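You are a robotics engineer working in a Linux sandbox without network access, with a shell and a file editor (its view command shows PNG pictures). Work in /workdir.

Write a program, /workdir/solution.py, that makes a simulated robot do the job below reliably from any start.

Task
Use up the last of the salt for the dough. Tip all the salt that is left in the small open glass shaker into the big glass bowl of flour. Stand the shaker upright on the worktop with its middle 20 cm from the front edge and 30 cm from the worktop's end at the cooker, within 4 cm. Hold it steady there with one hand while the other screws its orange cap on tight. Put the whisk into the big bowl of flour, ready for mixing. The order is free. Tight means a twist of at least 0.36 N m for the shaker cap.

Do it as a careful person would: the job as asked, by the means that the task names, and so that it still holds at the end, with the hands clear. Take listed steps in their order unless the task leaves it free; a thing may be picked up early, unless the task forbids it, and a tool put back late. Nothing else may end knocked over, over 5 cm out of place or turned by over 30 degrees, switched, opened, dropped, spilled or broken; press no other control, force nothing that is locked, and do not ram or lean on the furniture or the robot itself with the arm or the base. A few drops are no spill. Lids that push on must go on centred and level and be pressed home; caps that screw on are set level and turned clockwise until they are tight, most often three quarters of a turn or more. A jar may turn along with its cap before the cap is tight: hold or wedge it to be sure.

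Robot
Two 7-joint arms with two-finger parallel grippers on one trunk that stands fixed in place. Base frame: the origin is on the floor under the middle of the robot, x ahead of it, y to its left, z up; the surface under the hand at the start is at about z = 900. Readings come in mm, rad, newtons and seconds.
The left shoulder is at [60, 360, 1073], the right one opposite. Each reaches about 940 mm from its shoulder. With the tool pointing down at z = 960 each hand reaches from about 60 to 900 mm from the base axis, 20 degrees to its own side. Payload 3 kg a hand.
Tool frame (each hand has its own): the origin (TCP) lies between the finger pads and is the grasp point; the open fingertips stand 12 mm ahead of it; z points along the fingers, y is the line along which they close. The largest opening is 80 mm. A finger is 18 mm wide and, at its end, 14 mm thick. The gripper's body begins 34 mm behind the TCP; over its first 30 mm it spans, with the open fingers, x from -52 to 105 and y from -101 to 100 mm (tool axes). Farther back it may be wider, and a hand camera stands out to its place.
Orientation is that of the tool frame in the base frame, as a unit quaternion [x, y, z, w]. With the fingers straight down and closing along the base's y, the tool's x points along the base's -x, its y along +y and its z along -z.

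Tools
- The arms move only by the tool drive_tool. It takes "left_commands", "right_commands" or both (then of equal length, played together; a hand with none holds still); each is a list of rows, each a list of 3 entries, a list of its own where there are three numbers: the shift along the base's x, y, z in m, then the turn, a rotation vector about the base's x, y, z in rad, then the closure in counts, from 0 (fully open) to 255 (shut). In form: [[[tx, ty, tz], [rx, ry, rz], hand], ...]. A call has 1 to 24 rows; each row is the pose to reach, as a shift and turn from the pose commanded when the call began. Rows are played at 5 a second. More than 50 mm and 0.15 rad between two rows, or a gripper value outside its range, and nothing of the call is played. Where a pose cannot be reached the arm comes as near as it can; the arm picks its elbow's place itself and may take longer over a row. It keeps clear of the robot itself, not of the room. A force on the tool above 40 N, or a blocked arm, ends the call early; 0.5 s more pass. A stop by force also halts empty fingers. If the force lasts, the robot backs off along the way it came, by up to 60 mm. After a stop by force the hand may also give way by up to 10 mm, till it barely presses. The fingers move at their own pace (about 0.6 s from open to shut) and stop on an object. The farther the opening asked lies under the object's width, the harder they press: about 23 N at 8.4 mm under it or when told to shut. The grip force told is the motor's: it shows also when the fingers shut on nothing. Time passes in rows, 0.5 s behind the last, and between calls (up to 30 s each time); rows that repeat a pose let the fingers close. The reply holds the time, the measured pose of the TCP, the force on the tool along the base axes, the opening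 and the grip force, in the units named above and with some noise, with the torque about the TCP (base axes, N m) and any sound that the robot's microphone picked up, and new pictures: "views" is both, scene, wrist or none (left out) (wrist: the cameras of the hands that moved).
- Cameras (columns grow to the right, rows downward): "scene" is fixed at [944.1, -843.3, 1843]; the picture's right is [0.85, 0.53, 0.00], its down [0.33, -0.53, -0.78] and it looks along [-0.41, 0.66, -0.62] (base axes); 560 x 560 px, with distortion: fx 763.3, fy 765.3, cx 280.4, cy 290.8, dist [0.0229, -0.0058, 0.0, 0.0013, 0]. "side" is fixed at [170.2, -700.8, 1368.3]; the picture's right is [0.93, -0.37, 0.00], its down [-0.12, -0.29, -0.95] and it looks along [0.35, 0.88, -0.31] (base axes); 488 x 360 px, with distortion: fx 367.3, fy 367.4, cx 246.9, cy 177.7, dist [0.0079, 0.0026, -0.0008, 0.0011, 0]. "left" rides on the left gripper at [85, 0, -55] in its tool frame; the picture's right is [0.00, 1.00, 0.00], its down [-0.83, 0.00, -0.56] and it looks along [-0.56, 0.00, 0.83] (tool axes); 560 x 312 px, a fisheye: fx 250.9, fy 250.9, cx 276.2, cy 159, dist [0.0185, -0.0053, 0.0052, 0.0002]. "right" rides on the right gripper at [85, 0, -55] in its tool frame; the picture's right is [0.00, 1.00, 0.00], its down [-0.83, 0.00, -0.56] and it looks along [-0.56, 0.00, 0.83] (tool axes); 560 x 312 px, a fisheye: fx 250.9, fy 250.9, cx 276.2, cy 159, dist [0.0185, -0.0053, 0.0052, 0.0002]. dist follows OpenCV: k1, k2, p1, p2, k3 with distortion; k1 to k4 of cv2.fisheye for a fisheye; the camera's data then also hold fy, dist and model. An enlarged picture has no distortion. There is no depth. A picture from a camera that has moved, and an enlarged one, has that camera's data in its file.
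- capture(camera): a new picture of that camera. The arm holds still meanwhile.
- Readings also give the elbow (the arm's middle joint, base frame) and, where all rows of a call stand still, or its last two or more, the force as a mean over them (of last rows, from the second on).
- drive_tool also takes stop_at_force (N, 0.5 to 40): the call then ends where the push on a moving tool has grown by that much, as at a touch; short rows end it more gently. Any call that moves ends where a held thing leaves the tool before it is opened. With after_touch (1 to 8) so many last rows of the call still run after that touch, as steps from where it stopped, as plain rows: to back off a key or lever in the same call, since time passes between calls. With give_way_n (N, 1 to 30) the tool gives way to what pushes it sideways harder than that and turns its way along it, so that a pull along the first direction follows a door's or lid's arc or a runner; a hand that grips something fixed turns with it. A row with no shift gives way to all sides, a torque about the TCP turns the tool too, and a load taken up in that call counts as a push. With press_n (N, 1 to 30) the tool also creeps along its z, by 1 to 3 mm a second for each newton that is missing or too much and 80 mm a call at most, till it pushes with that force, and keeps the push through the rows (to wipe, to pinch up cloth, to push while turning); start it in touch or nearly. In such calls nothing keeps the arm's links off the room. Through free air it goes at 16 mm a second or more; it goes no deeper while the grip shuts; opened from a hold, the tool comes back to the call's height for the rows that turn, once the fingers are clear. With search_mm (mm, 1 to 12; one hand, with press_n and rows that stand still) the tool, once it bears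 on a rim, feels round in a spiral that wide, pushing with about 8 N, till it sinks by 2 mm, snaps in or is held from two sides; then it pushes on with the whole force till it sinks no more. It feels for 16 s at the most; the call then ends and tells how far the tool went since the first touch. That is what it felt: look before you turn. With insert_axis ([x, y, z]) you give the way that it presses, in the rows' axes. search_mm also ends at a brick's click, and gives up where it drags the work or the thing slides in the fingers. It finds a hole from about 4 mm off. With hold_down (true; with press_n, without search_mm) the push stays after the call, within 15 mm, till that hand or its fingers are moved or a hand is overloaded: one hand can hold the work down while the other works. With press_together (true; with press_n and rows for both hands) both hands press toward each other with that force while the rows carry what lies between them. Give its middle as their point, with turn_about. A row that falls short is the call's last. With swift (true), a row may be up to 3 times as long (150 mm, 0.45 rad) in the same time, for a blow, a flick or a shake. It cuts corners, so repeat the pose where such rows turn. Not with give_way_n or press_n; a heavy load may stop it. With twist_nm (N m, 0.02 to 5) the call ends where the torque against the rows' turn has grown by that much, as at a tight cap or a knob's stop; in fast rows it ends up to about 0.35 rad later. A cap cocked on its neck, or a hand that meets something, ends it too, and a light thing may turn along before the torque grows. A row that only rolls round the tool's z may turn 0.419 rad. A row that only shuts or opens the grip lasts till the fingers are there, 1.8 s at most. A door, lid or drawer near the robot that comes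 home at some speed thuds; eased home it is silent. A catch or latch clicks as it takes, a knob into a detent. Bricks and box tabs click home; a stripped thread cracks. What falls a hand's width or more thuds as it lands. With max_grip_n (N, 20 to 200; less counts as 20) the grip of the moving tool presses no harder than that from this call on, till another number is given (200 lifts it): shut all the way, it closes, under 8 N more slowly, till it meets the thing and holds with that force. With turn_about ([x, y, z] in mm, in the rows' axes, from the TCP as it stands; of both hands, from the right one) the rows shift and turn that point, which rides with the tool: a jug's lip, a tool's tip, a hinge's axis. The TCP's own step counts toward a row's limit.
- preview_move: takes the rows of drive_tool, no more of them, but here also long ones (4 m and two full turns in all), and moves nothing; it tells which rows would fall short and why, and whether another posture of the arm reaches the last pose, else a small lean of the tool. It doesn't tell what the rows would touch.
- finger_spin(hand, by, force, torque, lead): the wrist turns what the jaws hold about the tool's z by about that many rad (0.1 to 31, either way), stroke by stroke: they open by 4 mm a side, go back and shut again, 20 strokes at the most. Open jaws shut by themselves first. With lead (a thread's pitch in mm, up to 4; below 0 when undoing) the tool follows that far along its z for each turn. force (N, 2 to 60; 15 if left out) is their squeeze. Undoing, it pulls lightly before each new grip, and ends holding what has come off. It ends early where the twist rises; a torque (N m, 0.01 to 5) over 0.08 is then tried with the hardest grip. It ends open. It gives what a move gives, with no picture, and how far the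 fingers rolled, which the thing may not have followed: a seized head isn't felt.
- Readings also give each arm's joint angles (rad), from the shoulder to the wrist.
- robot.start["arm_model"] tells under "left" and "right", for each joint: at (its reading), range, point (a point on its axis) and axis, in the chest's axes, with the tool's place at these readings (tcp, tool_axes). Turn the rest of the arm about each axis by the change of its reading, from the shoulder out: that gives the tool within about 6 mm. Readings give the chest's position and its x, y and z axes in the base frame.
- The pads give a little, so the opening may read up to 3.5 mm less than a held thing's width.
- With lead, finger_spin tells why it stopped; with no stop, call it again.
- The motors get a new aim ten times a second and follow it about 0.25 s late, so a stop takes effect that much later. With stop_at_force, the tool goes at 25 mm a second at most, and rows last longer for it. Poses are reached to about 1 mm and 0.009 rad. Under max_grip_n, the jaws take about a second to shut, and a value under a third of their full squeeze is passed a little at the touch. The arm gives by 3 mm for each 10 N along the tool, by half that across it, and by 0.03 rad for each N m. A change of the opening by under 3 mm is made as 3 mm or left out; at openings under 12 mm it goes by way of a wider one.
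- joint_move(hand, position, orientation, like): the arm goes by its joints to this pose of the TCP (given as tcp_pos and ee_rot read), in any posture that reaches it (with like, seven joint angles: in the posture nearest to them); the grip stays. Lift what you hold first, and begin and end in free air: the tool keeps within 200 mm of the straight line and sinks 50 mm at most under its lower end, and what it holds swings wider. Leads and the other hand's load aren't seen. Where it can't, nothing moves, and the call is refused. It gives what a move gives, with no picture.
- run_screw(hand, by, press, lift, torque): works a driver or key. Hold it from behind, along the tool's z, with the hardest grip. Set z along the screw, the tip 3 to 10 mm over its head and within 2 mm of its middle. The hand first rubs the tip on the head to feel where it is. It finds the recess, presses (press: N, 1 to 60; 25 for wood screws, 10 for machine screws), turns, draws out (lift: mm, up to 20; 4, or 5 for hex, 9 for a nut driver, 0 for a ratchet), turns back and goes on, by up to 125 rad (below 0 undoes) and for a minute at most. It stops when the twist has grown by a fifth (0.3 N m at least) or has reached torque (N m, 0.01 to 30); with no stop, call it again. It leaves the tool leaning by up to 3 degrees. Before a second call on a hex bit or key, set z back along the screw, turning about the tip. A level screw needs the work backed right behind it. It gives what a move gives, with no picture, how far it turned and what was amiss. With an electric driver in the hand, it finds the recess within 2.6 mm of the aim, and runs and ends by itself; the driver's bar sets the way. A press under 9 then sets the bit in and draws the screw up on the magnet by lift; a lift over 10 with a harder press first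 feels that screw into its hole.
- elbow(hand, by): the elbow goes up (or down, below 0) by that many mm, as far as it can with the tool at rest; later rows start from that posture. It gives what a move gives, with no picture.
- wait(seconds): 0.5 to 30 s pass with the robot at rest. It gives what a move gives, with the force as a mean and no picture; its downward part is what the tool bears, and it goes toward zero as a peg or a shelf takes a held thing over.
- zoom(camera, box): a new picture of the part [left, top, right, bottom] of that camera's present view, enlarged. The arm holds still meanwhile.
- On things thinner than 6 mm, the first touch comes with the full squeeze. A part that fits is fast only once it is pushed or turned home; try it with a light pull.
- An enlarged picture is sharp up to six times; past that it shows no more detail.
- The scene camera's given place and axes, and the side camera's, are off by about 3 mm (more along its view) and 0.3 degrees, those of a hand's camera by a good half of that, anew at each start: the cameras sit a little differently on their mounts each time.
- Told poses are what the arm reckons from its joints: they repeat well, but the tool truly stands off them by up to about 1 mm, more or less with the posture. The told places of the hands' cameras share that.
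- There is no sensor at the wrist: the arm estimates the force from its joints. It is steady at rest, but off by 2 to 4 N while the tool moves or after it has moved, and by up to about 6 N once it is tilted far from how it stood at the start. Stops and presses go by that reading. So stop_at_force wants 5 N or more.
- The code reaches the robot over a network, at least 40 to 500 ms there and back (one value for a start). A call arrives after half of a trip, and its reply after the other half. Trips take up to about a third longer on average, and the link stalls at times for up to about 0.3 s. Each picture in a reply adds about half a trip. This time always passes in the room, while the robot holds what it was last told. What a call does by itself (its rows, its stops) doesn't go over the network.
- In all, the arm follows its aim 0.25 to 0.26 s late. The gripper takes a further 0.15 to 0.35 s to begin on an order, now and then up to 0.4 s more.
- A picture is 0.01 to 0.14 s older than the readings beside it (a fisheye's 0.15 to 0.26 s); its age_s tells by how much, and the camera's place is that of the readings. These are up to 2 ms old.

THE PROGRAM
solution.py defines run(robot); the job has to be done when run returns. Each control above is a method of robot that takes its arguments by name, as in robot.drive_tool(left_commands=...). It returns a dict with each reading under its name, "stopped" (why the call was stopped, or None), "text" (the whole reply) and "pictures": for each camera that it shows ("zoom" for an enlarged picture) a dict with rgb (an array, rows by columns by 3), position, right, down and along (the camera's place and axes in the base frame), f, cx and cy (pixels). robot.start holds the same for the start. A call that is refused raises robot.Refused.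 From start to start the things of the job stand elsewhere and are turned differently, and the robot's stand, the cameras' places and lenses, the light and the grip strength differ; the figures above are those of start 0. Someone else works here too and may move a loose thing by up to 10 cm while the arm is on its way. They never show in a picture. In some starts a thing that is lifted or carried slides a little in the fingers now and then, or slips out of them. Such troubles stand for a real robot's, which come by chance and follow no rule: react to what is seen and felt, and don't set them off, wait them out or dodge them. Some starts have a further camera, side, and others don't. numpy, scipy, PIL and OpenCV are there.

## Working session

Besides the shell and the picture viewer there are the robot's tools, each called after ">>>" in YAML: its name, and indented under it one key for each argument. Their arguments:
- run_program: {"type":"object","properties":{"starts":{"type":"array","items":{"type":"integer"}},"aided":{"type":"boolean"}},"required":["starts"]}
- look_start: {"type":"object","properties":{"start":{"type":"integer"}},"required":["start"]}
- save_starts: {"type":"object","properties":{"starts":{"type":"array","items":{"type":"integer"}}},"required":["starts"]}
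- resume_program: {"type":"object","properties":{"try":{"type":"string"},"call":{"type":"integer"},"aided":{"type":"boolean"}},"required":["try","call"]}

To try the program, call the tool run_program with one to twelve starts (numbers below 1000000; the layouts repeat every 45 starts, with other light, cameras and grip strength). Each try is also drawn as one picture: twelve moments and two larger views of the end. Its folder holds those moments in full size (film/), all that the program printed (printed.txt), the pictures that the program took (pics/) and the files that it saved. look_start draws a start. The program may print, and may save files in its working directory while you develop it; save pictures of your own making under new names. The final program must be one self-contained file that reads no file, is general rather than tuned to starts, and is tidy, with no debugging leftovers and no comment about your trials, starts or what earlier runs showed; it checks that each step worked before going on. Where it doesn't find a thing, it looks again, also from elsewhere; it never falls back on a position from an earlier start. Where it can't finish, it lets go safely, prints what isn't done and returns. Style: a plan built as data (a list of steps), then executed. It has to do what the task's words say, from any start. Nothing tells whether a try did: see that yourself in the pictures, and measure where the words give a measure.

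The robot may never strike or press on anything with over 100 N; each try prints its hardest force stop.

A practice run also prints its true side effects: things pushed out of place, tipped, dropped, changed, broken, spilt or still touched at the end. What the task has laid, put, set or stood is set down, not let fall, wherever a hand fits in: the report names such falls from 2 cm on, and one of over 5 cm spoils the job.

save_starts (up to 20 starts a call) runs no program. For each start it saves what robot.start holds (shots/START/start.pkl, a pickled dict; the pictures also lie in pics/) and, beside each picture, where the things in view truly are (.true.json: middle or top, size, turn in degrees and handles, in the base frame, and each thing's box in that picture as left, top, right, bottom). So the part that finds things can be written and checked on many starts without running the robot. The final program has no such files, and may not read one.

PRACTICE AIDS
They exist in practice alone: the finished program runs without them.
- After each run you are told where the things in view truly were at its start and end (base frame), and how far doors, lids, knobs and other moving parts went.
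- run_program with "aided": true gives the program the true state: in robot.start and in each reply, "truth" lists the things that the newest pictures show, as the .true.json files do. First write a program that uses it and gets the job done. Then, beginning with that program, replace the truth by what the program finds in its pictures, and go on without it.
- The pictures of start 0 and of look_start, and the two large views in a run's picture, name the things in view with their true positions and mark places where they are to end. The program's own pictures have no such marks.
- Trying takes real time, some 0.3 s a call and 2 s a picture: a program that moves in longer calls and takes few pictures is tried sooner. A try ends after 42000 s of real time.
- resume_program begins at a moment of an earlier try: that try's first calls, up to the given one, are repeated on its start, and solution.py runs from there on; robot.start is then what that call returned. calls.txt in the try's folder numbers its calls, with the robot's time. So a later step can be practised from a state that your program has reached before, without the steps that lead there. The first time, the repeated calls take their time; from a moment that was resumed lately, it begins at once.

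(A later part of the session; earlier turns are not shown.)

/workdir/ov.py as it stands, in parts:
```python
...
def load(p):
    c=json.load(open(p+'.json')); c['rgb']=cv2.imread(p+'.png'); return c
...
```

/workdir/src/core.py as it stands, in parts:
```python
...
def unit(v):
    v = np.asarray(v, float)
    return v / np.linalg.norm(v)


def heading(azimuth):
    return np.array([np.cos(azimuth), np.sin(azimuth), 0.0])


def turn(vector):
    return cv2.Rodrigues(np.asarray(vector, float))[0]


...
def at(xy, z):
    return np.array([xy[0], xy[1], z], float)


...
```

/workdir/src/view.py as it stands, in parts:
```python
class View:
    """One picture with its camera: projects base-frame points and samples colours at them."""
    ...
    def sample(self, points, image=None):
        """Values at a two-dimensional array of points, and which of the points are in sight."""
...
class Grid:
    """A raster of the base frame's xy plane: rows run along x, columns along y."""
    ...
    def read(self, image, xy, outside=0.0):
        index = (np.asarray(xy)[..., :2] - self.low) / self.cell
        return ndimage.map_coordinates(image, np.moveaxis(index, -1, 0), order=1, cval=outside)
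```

View /tmp/m.png

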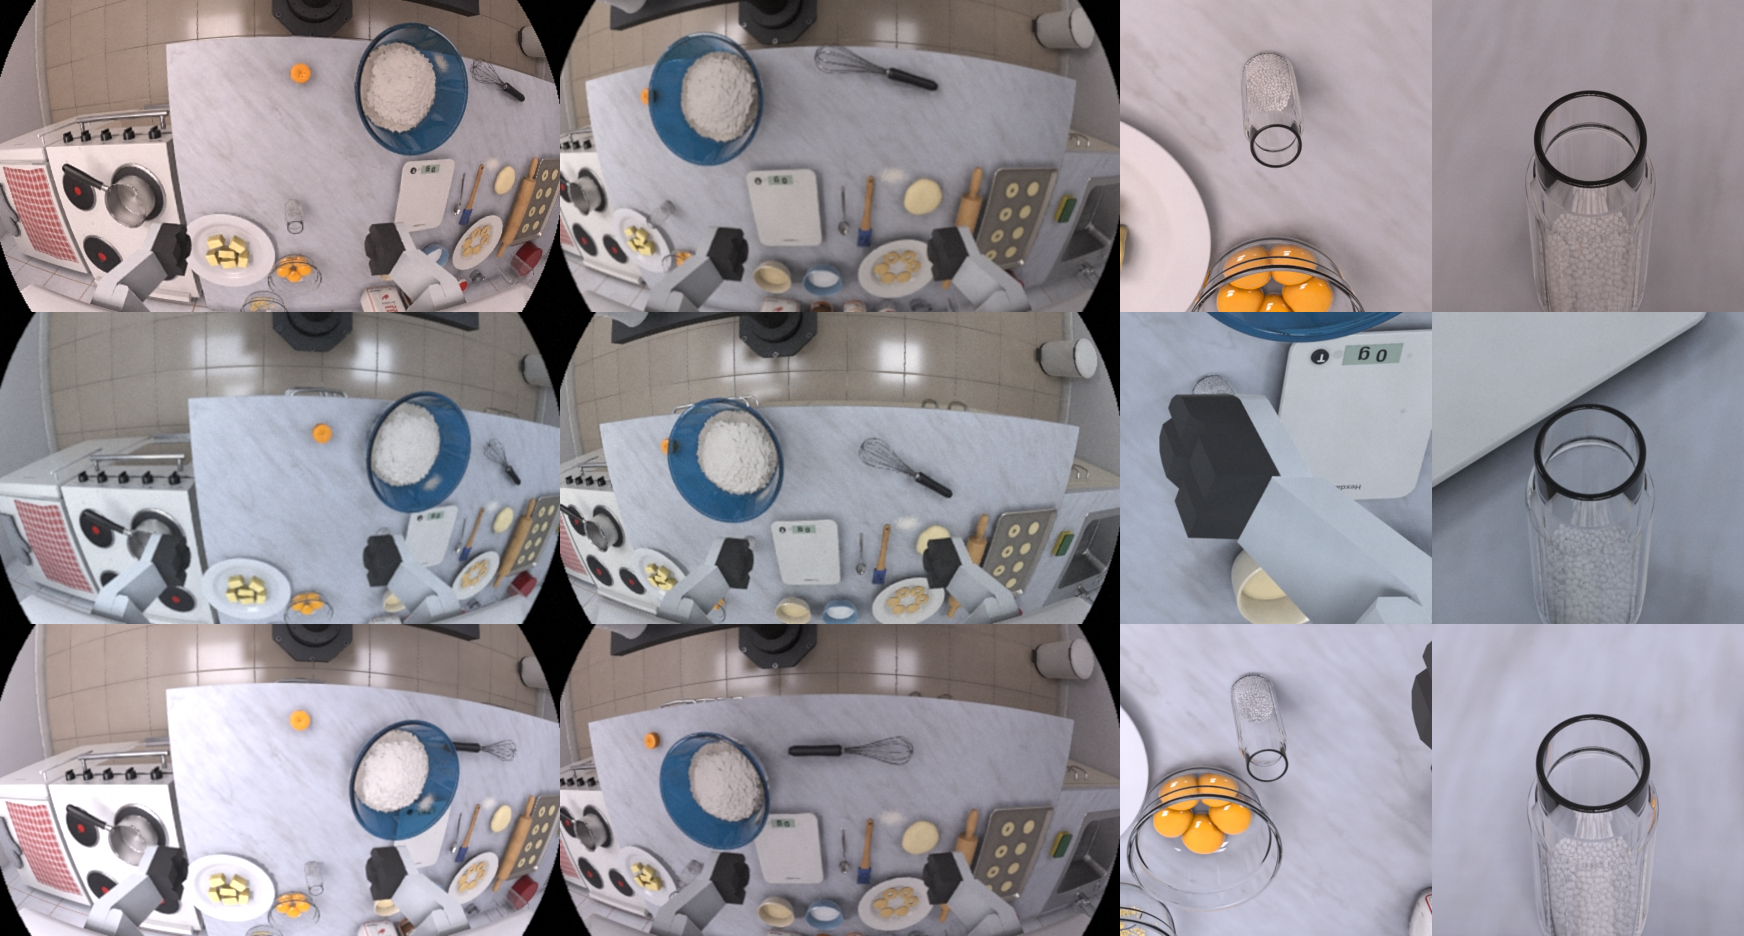

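```bash
cd /workdir; cat > src/see.py <<'E'


def brightness(rgb):
    return np.log(rgb.mean(-1) + 8.0)


def tint(rgb):
    """Blue-against-red and green-against-both, free of the brightness."""
    r, g, b = np.moveaxis(np.log(rgb + 8.0), -1, 0)
    return np.stack([b - r, g - (r + b) / 2], -1)


def orangeness(rgb):
    """Above zero on the cap's orange; nearly linear across its outline."""
    r, g, b = np.moveaxis(rgb, -1, 0)
    return np.minimum(0.52 * r - b, 1.5 * (r - 1.12 * g)) - 6.0


def weighted(image, seen, kernel):
    """Mean of the image under the kernel at each cell, over the seen cells, and the share that is seen."""
    kernel = np.float32(kernel) / np.sum(kernel)
    share = cv2.filter2D(np.float32(seen), -1, kernel, borderType=cv2.BORDER_CONSTANT)
    total = cv2.filter2D(np.float32(image * seen), -1, kernel, borderType=cv2.BORDER_CONSTANT)
    return total / np.maximum(share, 0.05), share


def offsets(reach, cell):
    n = int(np.ceil(reach / cell))
    return np.mgrid[-n:n + 1, -n:n + 1] * cell


def peaks(score, grid, least, apart, count):
    score, found = score.copy(), []
    while len(found) < count and score.max() > least:
        place = grid.place(np.unravel_index(score.argmax(), score.shape))
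        found.append((place, float(score.max())))
        score[np.hypot(grid.x - place[0], grid.y - place[1]) < apart] = -np.inf
    return found


def miss(origin, rays, centre, axis, profile):
    """How far each ray passes outside a solid of revolution given as (height, radius) pairs."""
    heights, radii = np.array(profile, float).T
    middles = centre + heights[:, None] * axis
    reach = ((middles - origin) @ axis)[:, None] / (rays @ axis)
    hits = origin + reach[..., None] * rays
    return (np.linalg.norm(hits - middles[:, None], axis=-1) - radii[:, None]).min(0)


def spokes(centre, axis, radii, count=90):
    """Points on radial lines round an axis, as an array of lines by radii."""
    first = unit(np.cross(axis, [0.31, 0.95, 0.02]))
    angles = np.linspace(0, 2 * np.pi, count, endpoint=False)[:, None]
    ways = np.cos(angles) * first + np.sin(angles) * np.cross(axis, first)
    return centre + ways[:, None] * np.asarray(radii, float)[:, None]


def fit_solid(view, points, centre, axis, profile, free_height, hinge, scale):
    """Fit the pose of a solid of revolution to points on its outline. It may tilt about the hinge only.
    Returns its centre, its axis and which of the points agree."""
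    rays = points - view.position

    def pose(v):
        return centre + [v[0], v[1], v[2] * free_height], axis if hinge is None else turn(hinge * v[3] / 20) @ axis

    def misses(v):
        return np.r_[miss(view.position, rays, *pose(v), profile), 1e-3 * v]

    v = np.zeros(4)
    for softness in (4 * scale, scale):
        v = optimize.least_squares(misses, v, loss="cauchy", f_scale=softness).x
    return (*pose(v), np.abs(misses(v)[:-4]) < 2 * scale)


def find_corner(view):
    """The worktop's front corner at the cooker and the direction of its end edge, or None."""
    grid = Grid((200, -750), (900, 300), 2.0)
    rgb, seen = view.sample(grid.points(TOP))
    ahead = seen & (grid.x > 500) & (grid.x < 750) & (grid.y > -350) & (grid.y < 0)
    if ahead.sum() < 500:
        return None
    marble = np.median(rgb[ahead], 0)
    unlike = ((tint(rgb) - tint(marble)) ** 2).sum(-1) / 0.09 ** 2
    unlike += ((brightness(rgb) - brightness(marble)) / 0.3) ** 2
    like = np.where(seen, np.exp(-unlike), np.nan)

    def best_step(origin, along, across, span, shifts):
        lines = origin + shifts[:, None, None] * across + span[:, None] * along
        step = grid.read(like, lines + 5 * across, np.nan) - grid.read(like, lines - 5 * across, np.nan)
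        score = ndimage.gaussian_filter1d(np.nan_to_num(step).mean(1), 2.0)
        return score.max(), shifts[score.argmax()]

    fronts = []
    for angle in np.radians(np.arange(-8, 8.1, 0.5)):
        back, left = heading(angle)[:2], heading(angle + np.pi / 2)[:2]
        score, shift = best_step(np.zeros(2), left, back, np.arange(-420, 280, 6.0), np.arange(250, 600, 1.0))
        fronts.append((score, angle, shift * back))
    score, angle, front = max(fronts, key=lambda f: f[0])
    back, left = heading(angle)[:2], heading(angle + np.pi / 2)[:2]
    end_score, shift = best_step(front, back, left, np.arange(10, 200, 3.0), np.arange(-700, -250, 1.0))
    if score < 0.25 or end_score < 0.3:
        return None
    return at(front + shift * left, TOP), angle


def find_bowl(view, low, high):
    """The middle of the big blue bowl, from the outline of its rim, or None."""
    grid = Grid(np.array(low[:2]) - 160, np.array(high[:2]) + 160, 2.5)
    rgb, seen = view.sample(grid.points(RIM))
    blue = np.clip((tint(rgb)[..., 0] - 0.3) / 0.3, 0, 1)
    r = np.hypot(*offsets(BOWL_RADIUS + 25, grid.cell))
    inside, share = weighted(blue, seen, (r > BOWL_RADIUS - 24) & (r < BOWL_RADIUS - 6))
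    outside, _ = weighted(blue, seen, (r > BOWL_RADIUS + 2) & (r < BOWL_RADIUS + 20))
    found = peaks((inside - outside) * np.minimum(share / 0.6, 1), grid, 0.3, 100, 1)
    if not found:
        return None
    centre = at(found[0][0], RIM)
    radii = np.arange(BOWL_RADIUS - 14, BOWL_RADIUS + 14, 0.5)
    lines = spokes(centre, UP, radii, 120)
    rgb, seen = view.sample(lines)
    rise = ndimage.gaussian_filter1d(rgb[..., 0], 2.5, axis=1, order=1)
    use = seen.all(1) & (rise.max(1) > 2.0)
    if use.sum() < 35:
        return None
    edge = lines[np.arange(len(lines)), rise.argmax(1)][use]
    centre, _, agree = fit_solid(view, edge, centre, UP, [(0, BOWL_RADIUS)], False, None, 1.2)
    return at(centre, TOP) if agree.sum() >= 30 else None


def ring_candidates(view, low, high, count=4):
    """Places where something like the shaker's dark mouth ring shows at the height of its mouth."""
    grid = Grid(low, high, 1.0)
    rgb, seen = view.sample(grid.points(MOUTH))
    grey = cv2.GaussianBlur(brightness(rgb), (0, 0), 0.7)
    dark = np.minimum(cv2.morphologyEx(grey, cv2.MORPH_BLACKHAT, np.ones((9, 9), np.uint8)), 0.5)
    dx, dy = offsets(28, grid.cell)
    r, sector = np.hypot(dx, dy), np.floor(np.arctan2(dy, dx) / (np.pi / 4)) % 8
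    on = np.sort([weighted(dark, seen, (np.abs(r - RING_RADIUS) < 1.3) & (sector == k))[0] for k in range(8)], 0)
    off, share = weighted(dark, seen, (r < 11) | ((r > 23) & (r < 27)))
    score = (on[1:5].mean(0) - off) * (share > 0.6)
    return [at(place, MOUTH) for place, _ in peaks(score, grid, 0.04, 25, count)]


def fit_ring(view, centre, axis=UP, free_height=False, hinge=None, reach=5.0):
    """Pose of the shaker's mouth ring near a guess, as centre and axis, or None."""
    for width in (reach, 2.5, 1.6):
        step = 0.1
        radii = np.arange(RING_RADIUS - width - 2.5, RING_RADIUS + width + 2.5, step)
        lines = spokes(centre, axis, radii)
        rgb, seen = view.sample(lines)
        grey = ndimage.gaussian_filter1d(rgb.mean(-1), 0.35 / step, axis=1)
        side = int(2.4 / step)
        flank = np.minimum(grey[:, :-2 * side], grey[:, 2 * side:])
        band = ndimage.uniform_filter1d(grey, int(1.8 / step) | 1, axis=1)[:, side:-side]
        depth = 1 - band / (flank + 1)
        use = seen.all(1) & (depth.max(1) > 0.2)
        if use.sum() < 30:
            return None
        deepest = np.where(depth > 0.2, band, np.inf).argmin(1)
        points = lines[np.arange(len(lines)), deepest + side][use]
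        scale = max(0.2, 0.4 * np.linalg.norm(centre - view.position) / view.focal[0])
        centre, axis, agree = fit_solid(view, points, centre, axis, [(0, RING_RADIUS)], free_height, hinge, scale)
    return (centre, axis) if agree.sum() >= 45 else None


def cap_candidates(view, low, high, top):
    """Places of lone orange patches of about the cap's size whose top would be at that height."""
    grid = Grid(low, high, 1.5)
    rgb, seen = view.sample(grid.points(top - CAP_HEIGHT / 2))
    orange = np.float32(orangeness(rgb) > 0)
    r = np.hypot(*offsets(50, grid.cell))
    inside, share = weighted(orange, seen, r < 19)
    outside, _ = weighted(orange, seen, (r > 30) & (r < 48))
    score = cv2.GaussianBlur((inside - 2 * outside) * share, (0, 0), 2.0)
    return [at(place, top) for place, _ in peaks(score, grid, 0.45, 30, 3)]


def fit_cap(view, top, axis=UP, free_height=False, hinge=None, profile=None):
    """Pose of the cap from its orange outline, as the middle of its top and its axis, or None."""
    profile = CAP_PROFILE if profile is None else profile
    middle = top - axis * CAP_HEIGHT / 2
    lines = spokes(middle, unit(view.position - middle), np.arange(6, 42, 0.1), 120)
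    rgb, seen = view.sample(lines)
    orange = orangeness(rgb) > 0
    last = orange.shape[1] - 1 - orange[:, ::-1].argmax(1)
    colour = rgb[..., 0] - rgb[..., 2]
    pixel = np.linalg.norm(middle - view.position) / view.focal[0]
    fall = -ndimage.gaussian_filter1d(colour, max(2.0, 10 * pixel), axis=1, order=1)
    near = np.abs(np.arange(orange.shape[1]) - last[:, None]) < max(8, 25 * pixel)
    edge = np.where(near, fall, -np.inf).argmax(1)
    rows = np.arange(len(lines))
    use = orange.any(1) & ~orange[:, -1] & seen[rows, np.minimum(edge + 10, orange.shape[1] - 1)]
    if use.sum() < 40:
        return None
    top, axis, agree = fit_solid(view, lines[rows, edge][use], top, axis, profile, free_height, hinge,
                                 max(0.15, 0.5 * pixel))
    return (top, axis) if agree.sum() >= 60 else None


def find_whisk(view, low, high):
    """The whisk lying on the worktop: the middle of its handle and the azimuth toward its wires, or None."""
    grid = Grid(np.array(low[:2]) - 90, np.array(high[:2]) + 90, 2.0)
    rgb, seen = view.sample(grid.points(TOP + HANDLE_RADIUS + 2))
    if seen.mean() < 0.1:
        return None
    light = np.percentile(rgb.max(-1)[seen], 75)
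    black = np.clip((0.55 - rgb.max(-1) / light) / 0.15, 0, 1) * (np.abs(tint(rgb)[..., 0]) < 0.4)
    dx, dy = offsets(75, grid.cell)
    found = []
    for angle in np.radians(np.arange(0, 180, 6)):
        along, across = np.abs(dx * np.cos(angle) + dy * np.sin(angle)), np.abs(dy * np.cos(angle) - dx * np.sin(angle))
        inside, share = weighted(black, seen, (along < 54) & (across < 9))
        outside, _ = weighted(black, seen, (along < 66) & (across > 17) & (across < 30))
        found += [(score, angle, place) for place, score in peaks((inside - outside) * share, grid, 0.5, 60, 1)]
    if not found:
        return None
    _, angle, place = max(found, key=lambda f: f[0])
    return fit_whisk(view, at(place, TOP + HANDLE_RADIUS + 2), angle)


def fit_whisk(view, middle, angle):
    """Refine the handle's line from its two flanks and its ends, and tell which end bears the wires."""
    def strip(along, across, rise=0.0):
        points = middle + along[:, None, None] * heading(angle) + across[:, None] * heading(angle + np.pi / 2)
        rgb, seen = view.sample(points + UP * rise)
        return rgb.max(-1), seen

    for _ in range(2):
        along, across = np.arange(-44, 45, 4.0), np.arange(-26, 26.1, 0.5)
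        grey, seen = strip(along, across)
        slope = ndimage.gaussian_filter1d(grey, 2.5, axis=1, order=1)
        first, second = across[slope.argmin(1)], across[slope.argmax(1)]
        use = seen.all(1) & (second - first > 18) & (second - first < 34)
        if use.sum() < 8:
            return None
        gain, shift = np.polyfit(along[use], (first + second)[use] / 2, 1)
        middle, angle = middle + shift * heading(angle + np.pi / 2), angle + np.arctan(gain)
    wires = []
    for way in (1, -1):
        grey, seen = strip(way * np.arange(85, 200, 2.0), np.arange(-34, 34.1, 1.0), 12.0)
        thin = cv2.morphologyEx(np.log(grey + 8), cv2.MORPH_BLACKHAT, np.ones((1, 15), np.uint8))
        wires.append(np.median((np.minimum(thin, 0.4) * seen).mean(1)))
    if max(wires) < 0.03 or max(wires) < 1.5 * min(wires):
        return None
    angle += 0 if wires[0] > wires[1] else np.pi
    along = np.arange(-85, 85.1, 0.5)
    grey, seen = strip(along, np.array([-8.0, -6.5, 6.5, 8.0]))
    slope = ndimage.gaussian_filter1d(grey.mean(1), 3.0, order=1) * seen.all(1)
    collar = along[np.where(along > 30, slope, -np.inf).argmax()]
    return middle + (collar - HANDLE_LENGTH / 2) * heading(angle), angle
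E
cat > src/const.py <<'E'
import numpy as np
import cv2
from scipy import ndimage, optimize
from scipy.spatial.transform import Rotation

TOP = 900.0
BOWL_RADIUS, RIM = 130.5, TOP + 118.0
RING_RADIUS, MOUTH = 17.4, TOP + 98.0
CAP_HEIGHT = 21.5
CAP_PROFILE = [(0, 18.5), (-0.3, 19.6), (-0.9, 20.4), (-1.7, 20.85), (-2.6, 21), (-6, 21), (-10, 21), (-14, 21), (-18, 21), (-21.5, 21)]
HANDLE_RADIUS, HANDLE_LENGTH = 12.5, 115.0
UP = np.array([0.0, 0.0, 1.0])
E
sed -i '1,7d' src/core.py; head -5 src/core.py
cat > t3.py <<'E'
import pickle,glob,json,time
for f in ['const','core','view','see']: exec(open(f'src/{f}.py').read())
np.set_printoptions(precision=1,suppress=True,linewidth=200)
def V(p):
    v=View(p)
    if v.dist is not None:
        cv2.fillPoly(v.clear,[np.array([[85,312],[100,270],[150,218],[195,222],[195,278],[150,312]]),np.array([[470,312],[455,270],[405,218],[360,222],[360,278],[405,312]]),np.array([[0,275],[0,312],[150,312]]),np.array([[560,275],[560,312],[410,312]])],0)
    return v
def err(a,b): return None if a is None else (np.array(a)[:2]-np.array(b)[:2])
def check(s,R,L,truth,extra=None):
    T={t['name']:t for t in truth}; w=T['worktop front']['top']; corner=np.array([w[0]-125,w[1]-750,900])
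    c=find_corner(R); o=[s,'corner',c and err(c[0],corner),c and round(np.degrees(c[1]),1)]
    B=T['glass mixing bowl']['centre']
    o+=['bowl',err(find_bowl(R,corner,corner+[450,900,0]),B),err(find_bowl(L,corner,corner+[450,900,0]),B)]
    S=T['salt shaker']['centre']; cs=ring_candidates(R,corner+[0,0,0],corner+[600,750,0])
    o+=['ring',[i for i,c in enumerate(cs) if np.linalg.norm(err(c,S))<6],len(cs)]
    cs=cap_candidates(R,corner-20,corner+[520,900,0],921.5); fs=[fit_cap(R,c) for c in cs]
    o+=['cap',[f and err(f[0],corner+[80,300,0]) for f in fs]]
    W=T['whisk']; 
    for v in [L]+([extra] if extra else []):
        r=find_whisk(v,corner+[0,500,0],corner+[450,1400,0]); 
        if r is not None:
            y=np.radians(W['yaw']); d=r[0]-W['centre']; r=np.array([d@heading(y),d@heading(y+np.pi/2),(np.degrees(r[1]-y)+180)%360-180])
        o+=['whisk',r]
    print(*o)
if __name__=='__main__':
  for f in sorted(glob.glob('runs/012_*/data.pkl')):
    d=pickle.load(open(f,'rb')); check(f[9:-9],V(d['R']),V(d['L']),d['truth'],V(d['Lz']))
    S=at([t for t in d['truth'] if t['name']=='salt shaker'][0]['centre'],998)
    o=[]
    for k in ('Rz','Hz'):
        for fh in (False,True):
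            r=fit_ring(V(d[k]),S+[1.5,-1.5,0],free_height=fh); o.append(r and r[0]-S)
    print('      ring fit',*o)
  for s in range(30):
    d=pickle.load(open(f'shots/{s}/start.pkl','rb')); tr=sum([json.load(open(f))['things'] for f in glob.glob(f'shots/{s}/pics/*.true.json')],[])
    check(s,V(d['pictures']['right']),V(d['pictures']['left']),tr)
E
time python3 t3.py | sed 's/array(//g'
```

```text
def unit(v):
    v = np.asarray(v, float)
    return v / np.linalg.norm(v)
start0 corner [-3. -2.] 0.0 bowl [-5.6 -2.2] [1.2 1.2] ring [] 4 cap [[-3.8, -0.8])] whisk [-79.1  -0.4  -0.3] whisk [-79.3  -2.   -0.3]
      ring fit None [ 11.3   7.9 -21.8] None [ 5.4  3.4 -8.4]
start11 corner [ 1. -3.] 0.0 bowl [-4.  -4.2] [-2.3 -2.7] ring [0] 4 cap [[-0.4, -2.5])] whisk [-78.3  -2.3   1. ] whisk [-77.   -1.5   1. ]
      ring fit None [ 14.    8.5 -23.2] None [  4.5   5.  -11.7]
start14 corner [-2.  0.] 0.0 bowl [-0.5 -6.1] [0.8 0.8] ring [] 4 cap [[0.9, 0.3])] whisk [-82.1   5.6   0.1] whisk [-82.6   6.3   0.1]
      ring fit None None None [  4.    5.2 -11.7]
start15 corner [-4.  0.] 0.0 bowl [-6.2 -1.6] [1.3 1. ] ring [] 4 cap [[-4.6,  0.8])] whisk None whisk [-76.6  -4.8  -0.9]
      ring fit None [ 16.8   6.7 -20.2] None [ 3.9  3.3 -8.9]
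start3 corner [-2.  2.] 0.0 bowl [-4.9 -3.4] [-1.6 -0.9] ring [] 4 cap [[-3.3,  0. ])] whisk [-77.6  -2.7   0.1] whisk [-78.1  -2.2   0.4]
      ring fit None [ 14.3   3.7 -24.8] None [  4.5   5.5 -11.5]
start4 corner [-2.  3.] 0.0 bowl [-3.6 -1.6] [-5.7  2.1] ring [] 4 cap [[-2.9,  1.3])] whisk [-79.7  -0.2  -0.1] whisk [-78.2   0.7  -0.2]
      ring fit None [ 19.    7.3 -21.5] None [  3.9   3.9 -11.5]
0 corner None None bowl [-7.  -3.4] [0.5 0.5] ring [] 4 cap [[-4. , -0.7])] whisk [-77.7  -1.   -1.5]
1 corner [-1.9 -0.5] -0.5 bowl [-3.8 -6.6] [-3.5 -1.6] ring [0] 3 cap [[ 0.6, -3.3])] whisk [-75.2  -1.3   2.2]
2 corner None None bowl [-7.7 -6.6] [-0.3 -0.6] ring [] 4 cap [[-4.7, -2.1])] whisk [-72.4  -2.3   0.5]
3 corner None None bowl [-4.2 -4.7] [-1.9 -0.8] ring [0] 4 cap [[-1.4, -0.4])] whisk None
4 corner None None bowl [-2.5 -3.9] [-5.9  0.2] ring [0] 4 cap [[-0.3,  2.2])] whisk [-79.2   0.2   1. ]
5 corner [-3.4 -2.5] -0.5 bowl [-4.9 -7.8] [ 0.4 -0.4] ring [0] 4 cap [[-1.2, -2.8])] whisk [-84.3   1.5  -1.9]
6 corner None None bowl [-1.7 -7.8] [-3.6 -1.7] ring [0] 4 cap [[-0.5, -1.6])] whisk [-80.9   0.9   1.4]
7 corner [0. 0.] 0.0 bowl [-5.9 -5.3] [0.3 0.2] ring [] 4 cap [[-1.3, -2.7])] whisk None
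8 corner None None bowl [-3.5 -6.4] [-1.2 -0.9] ring [0] 4 cap [[-2.5, -1.1])] whisk [-71.7   0.2  -0.9]
9 corner None None bowl [-0.6 -5.6] [-3.6 -0.2] ring [0] 4 cap [[ 1. , -0.2])] whisk [-72.1   0.9  -0.4]
10 corner [-4.  0.] 0.0 bowl [-11.7  -7.8] [-4.4 -4.6] ring [] 3 cap [[-4. , -2.1])] whisk None
11 corner [ 2. -2.] 0.0 bowl [-0.6 -7.2] [-3.  -2.6] ring [0] 4 cap [[ 0.5, -2.3])] whisk [-77.7  -2.1   2.2]
12 corner None None bowl [-4.4 -4.4] [-1.3  2.5] ring [0] 4 cap [[-3. ,  1.5])] whisk [-73.3  -2.4   0.9]
13 corner None None bowl [ -1.5 -10.2] [-3.1  2.9] ring [0] 4 cap [] whisk [-86.5   1.4   0.4]
14 corner [-2.  1.] 0.0 bowl [-1.3 -7. ] [0.7 1.8] ring [] 1 cap [[ 1.6, -0.6])] whisk [-84.8   6.1   0.7]
15 corner None None bowl [-6.5 -2.4] [ 1.8 -0.6] ring [] 4 cap [[-3.6,  0.5])] whisk None
16 corner [-4. -2.] 0.0 bowl [-2.7 -5.5] [-2.   1.7] ring [] 3 cap [[-4.2, -2. ])] whisk [-70.9   1.8   1.1]
17 corner None None bowl [-7.  -6.5] [-5.2  0.2] ring [] 4 cap [[-5.1, -3.7])] whisk [-78.5  -2.7   0. ]
18 corner [-2. -1.] 0.0 bowl [-4.3 -8.1] [-1.5  1.8] ring [] 4 cap [[-0.9, -3.4])] whisk [-67.9   1.1   1.5]
19 corner [-3.  0.] 0.0 bowl [-9.2 -8.4] [-2.8  0.5] ring [] 3 cap [[-3.7, -3. ])] whisk [-70.2  -0.5   1.4]
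20 corner [-2. -1.] 0.0 bowl [-4.6 -3.7] [-0.2 -0.4] ring [0] 4 cap [[-2. , -1.6])] whisk [-72.7  -1.8   0.9]
21 corner [-3. -1.] 0.0 bowl [-5.8 -3.2] [-3.1  1.9] ring [] 4 cap [[-5.1, -0.5])] whisk [-71.7  -1.1  -1.4]
22 corner [ 1. -2.] 0.0 bowl [-1.1 -4.1] [-5.7  7.2] ring [0] 3 cap [[ 0.5, -1.7])] whisk [-74.8   3.3   1.6]
23 corner None None bowl [ 0.2 -3.6] [-6.1  0.4] ring [0] 4 cap [[1.5, 0.1])] whisk [-73.    3.2  -2.3]
24 corner [-7.9 -0. ] -0.5 bowl [-5. -3.] [-4.4  1.1] ring [0] 4 cap [[-4.4, -0.4])] whisk None
25 corner [ 0. -4.] 0.0 bowl [-1.6 -8.1] [-3.8 -1.9] ring [0] 4 cap [[ 2.8, -4.1])] whisk [-81.6  -2.5   0.3]
26 corner None None bowl [-5.4 -5.4] [-2.8  3.2] ring [] 4 cap [] whisk [-69.2   1.9   0. ]
27 corner [-2. -3.] 0.0 bowl [-4.4 -3.4] [-5.8  0.7] ring [0] 4 cap [[-1.7, -1.7])] whisk [-80.6   0.8  -0.3]
28 corner None None bowl [-3.3 -4. ] [-1.5  5.7] ring [0] 4 cap [[-0.9, -1.3])] whisk None
29 corner [-5. -1.] 0.0 bowl [-7.2 -5.7] [-5.9 -1.7] ring [] 4 cap [[-5.5, -1.3])] whisk [-78.6  -4.2   1.9]
real	1m0.422s
user	0m59.450s
sys	0m1.090s
```

```bash
cd /workdir && ls && ls src runs && cat src/const.py src/core.py src/view.py
```

```text
mont.py
ov.py
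pics
runs
shots
solution.py
src
start0
t1.py
t2.py
t3.py
tab.py
runs:
003_start0
004_start0
005_start0
006_start0
007_start0
008_start0
009_start0
009_start1
009_start2
010_start0
011_start0
012_start0
012_start11
012_start14
012_start15
012_start3
012_start4

src:
const.py
core.py
e1.py
e2.py
e3.py
e4.py
e5.py
rig0.py
see.py
view.py
import numpy as np
import cv2
from scipy import ndimage, optimize
from scipy.spatial.transform import Rotation

TOP = 900.0
BOWL_RADIUS, RIM = 130.5, TOP + 118.0
RING_RADIUS, MOUTH = 17.4, TOP + 98.0
CAP_HEIGHT = 21.5
CAP_PROFILE = [(0, 18.5), (-0.3, 19.6), (-0.9, 20.4), (-1.7, 20.85), (-2.6, 21), (-6, 21), (-10, 21), (-14, 21), (-18, 21), (-21.5, 21)]
HANDLE_RADIUS, HANDLE_LENGTH = 12.5, 115.0
UP = np.array([0.0, 0.0, 1.0])


def unit(v):
    v = np.asarray(v, float)
    return v / np.linalg.norm(v)


def heading(azimuth):
    return np.array([np.cos(azimuth), np.sin(azimuth), 0.0])


def turn(vector):
    return cv2.Rodrigues(np.asarray(vector, float))[0]


def turn_between(a, b):
    """Rotation vector, in base axes, that takes orientation a to b."""
    return Rotation.from_matrix(b @ a.T).as_rotvec()


def at(xy, z):
    return np.array([xy[0], xy[1], z], float)


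def tool_axes(azimuth, dip):
    """Tool orientation with level jaws: the fingers point along the azimuth,
    dip rad under the horizontal, and the camera is on the upper or front side."""
    z = heading(azimuth) * np.cos(dip) - UP * np.sin(dip)
    x = heading(azimuth) * np.sin(dip) + UP * np.cos(dip)
    return np.column_stack([x, np.cross(z, x), z])


class Arm:
    def __init__(self, model, chest, chest_axes):
        axes = np.array(chest_axes, float).T
        self.home = np.array(model["at"])
        self.low, self.high = np.array(model["range"]).T
        self.points = np.array(model["point"]) @ axes.T + chest
        self.axes = np.array([unit(a) for a in model["axis"]]) @ axes.T
        self.tcp = axes @ model["tcp"] + chest
        self.tool = Rotation.from_matrix(axes @ np.array(model["tool_axes"]).T).as_matrix()

    def forward(self, q):
        R, t = np.eye(3), np.zeros(3)
        points, axes = np.empty((7, 3)), np.empty((7, 3))
        for i in range(7):
            points[i], axes[i] = R @ self.points[i] + t, R @ self.axes[i]
            R = R @ turn(self.axes[i] * (q[i] - self.home[i]))
            t = points[i] - R @ self.points[i]
        return R @ self.tcp + t, R @ self.tool, points, axes

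    def solve(self, p, R, seed, rest=None, margin=0.06, steps=80):
        q = np.array(seed, float)
        low, high = self.low + margin, self.high - margin
        for k in range(steps):
            p0, R0, points, axes = self.forward(q)
            e = np.r_[(p - p0) / 300.0, turn_between(R0, R)]
            J = np.vstack([np.cross(axes, p0 - points).T / 300.0, axes.T])
            free = np.ones(7)
            for _ in range(2):
                Jf = J * free
                inverse = Jf.T @ np.linalg.inv(Jf @ Jf.T + 1e-3 * np.eye(6))
                dq = inverse @ e
                if rest is not None and k < steps - 15:
                    pull = 0.3 * (rest - q) * np.array([1, 1, 1, .3, .5, .3, .1]) * free
                    dq += pull - inverse @ (Jf @ pull)
                stuck = ((q <= low) & (dq < 0)) | ((q >= high) & (dq > 0))
                if not stuck.any():
                    break
                free[stuck] = 0
            q = np.clip(q + dq * min(1.0, 0.3 / (np.abs(dq).max() + 1e-9)), low, high)
            if np.abs(dq).max() < 1e-3:
                break
        p0, R0 = self.forward(q)[:2]
        ok = np.linalg.norm(p - p0) < 1.0 and np.linalg.norm(turn_between(R0, R)) < 0.01
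        return q if ok else None


class View:
    """One picture with its camera: projects base-frame points and samples colours at them."""

    def __init__(self, picture):
        self.rgb = np.asarray(picture["rgb"], np.float32)
        self.position = np.array(picture["position"], float)
        self.axes = np.array([picture["right"], picture["down"], picture["along"]], float)
        self.focal = np.array([picture["f"], picture.get("fy", picture["f"])])
        self.centre = np.array([picture["cx"], picture["cy"]])
        self.dist = picture["dist"] if picture.get("model") == "fisheye" else None
        self.size = np.array(self.rgb.shape[1::-1])
        self.clear = np.ones(self.rgb.shape[:2], np.uint8)

    def project(self, points):
        d = (np.asarray(points, float) - self.position) @ self.axes.T
        r = np.hypot(d[..., 0], d[..., 1]) + 1e-9
        angle = np.arctan2(r, d[..., 2])
        if self.dist is None:
            radius = np.tan(np.minimum(angle, 1.5))
        else:
            radius = angle * (1 + sum(k * angle ** (2 * i + 2) for i, k in enumerate(self.dist)))
        return d[..., :2] * (radius / r)[..., None] * self.focal + self.centre, angle

    def hide(self, points):
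        """Mark the outline of a convex body as blocking the view."""
        pixels, angle = self.project(points)
        if (angle < 1.4).sum() >= 3:
            hull = cv2.convexHull(np.int32(pixels[angle < 1.4]))
            cv2.fillConvexPoly(self.clear, hull, 0)
            cv2.polylines(self.clear, [hull], True, 0, 5)

    def sample(self, points, image=None):
        """Values at a two-dimensional array of points, and which of the points are in sight."""
        pixels, angle = self.project(points)
        pixels = pixels.astype(np.float32)
        values = cv2.remap(self.rgb if image is None else image, pixels, None, cv2.INTER_LINEAR,
                           borderMode=cv2.BORDER_REPLICATE)
        seen = cv2.remap(self.clear, pixels, None, cv2.INTER_NEAREST) > 0
        return values, seen & (angle < 1.05)


class Grid:
    """A raster of the base frame's xy plane: rows run along x, columns along y."""

    def __init__(self, low, high, cell):
        self.low, self.cell = np.array(low[:2], float), cell
        self.x, self.y = np.meshgrid(np.arange(low[0], high[0], cell), np.arange(low[1], high[1], cell),
                                     indexing="ij")

    def points(self, z):
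        return np.stack([self.x, self.y, np.full_like(self.x, z)], -1)

    def place(self, index):
        return self.low + np.array(index[:2]) * self.cell

    def read(self, image, xy, outside=0.0):
        index = (np.asarray(xy)[..., :2] - self.low) / self.cell
        return ndimage.map_coordinates(image, np.moveaxis(index, -1, 0), order=1, cval=outside)
```

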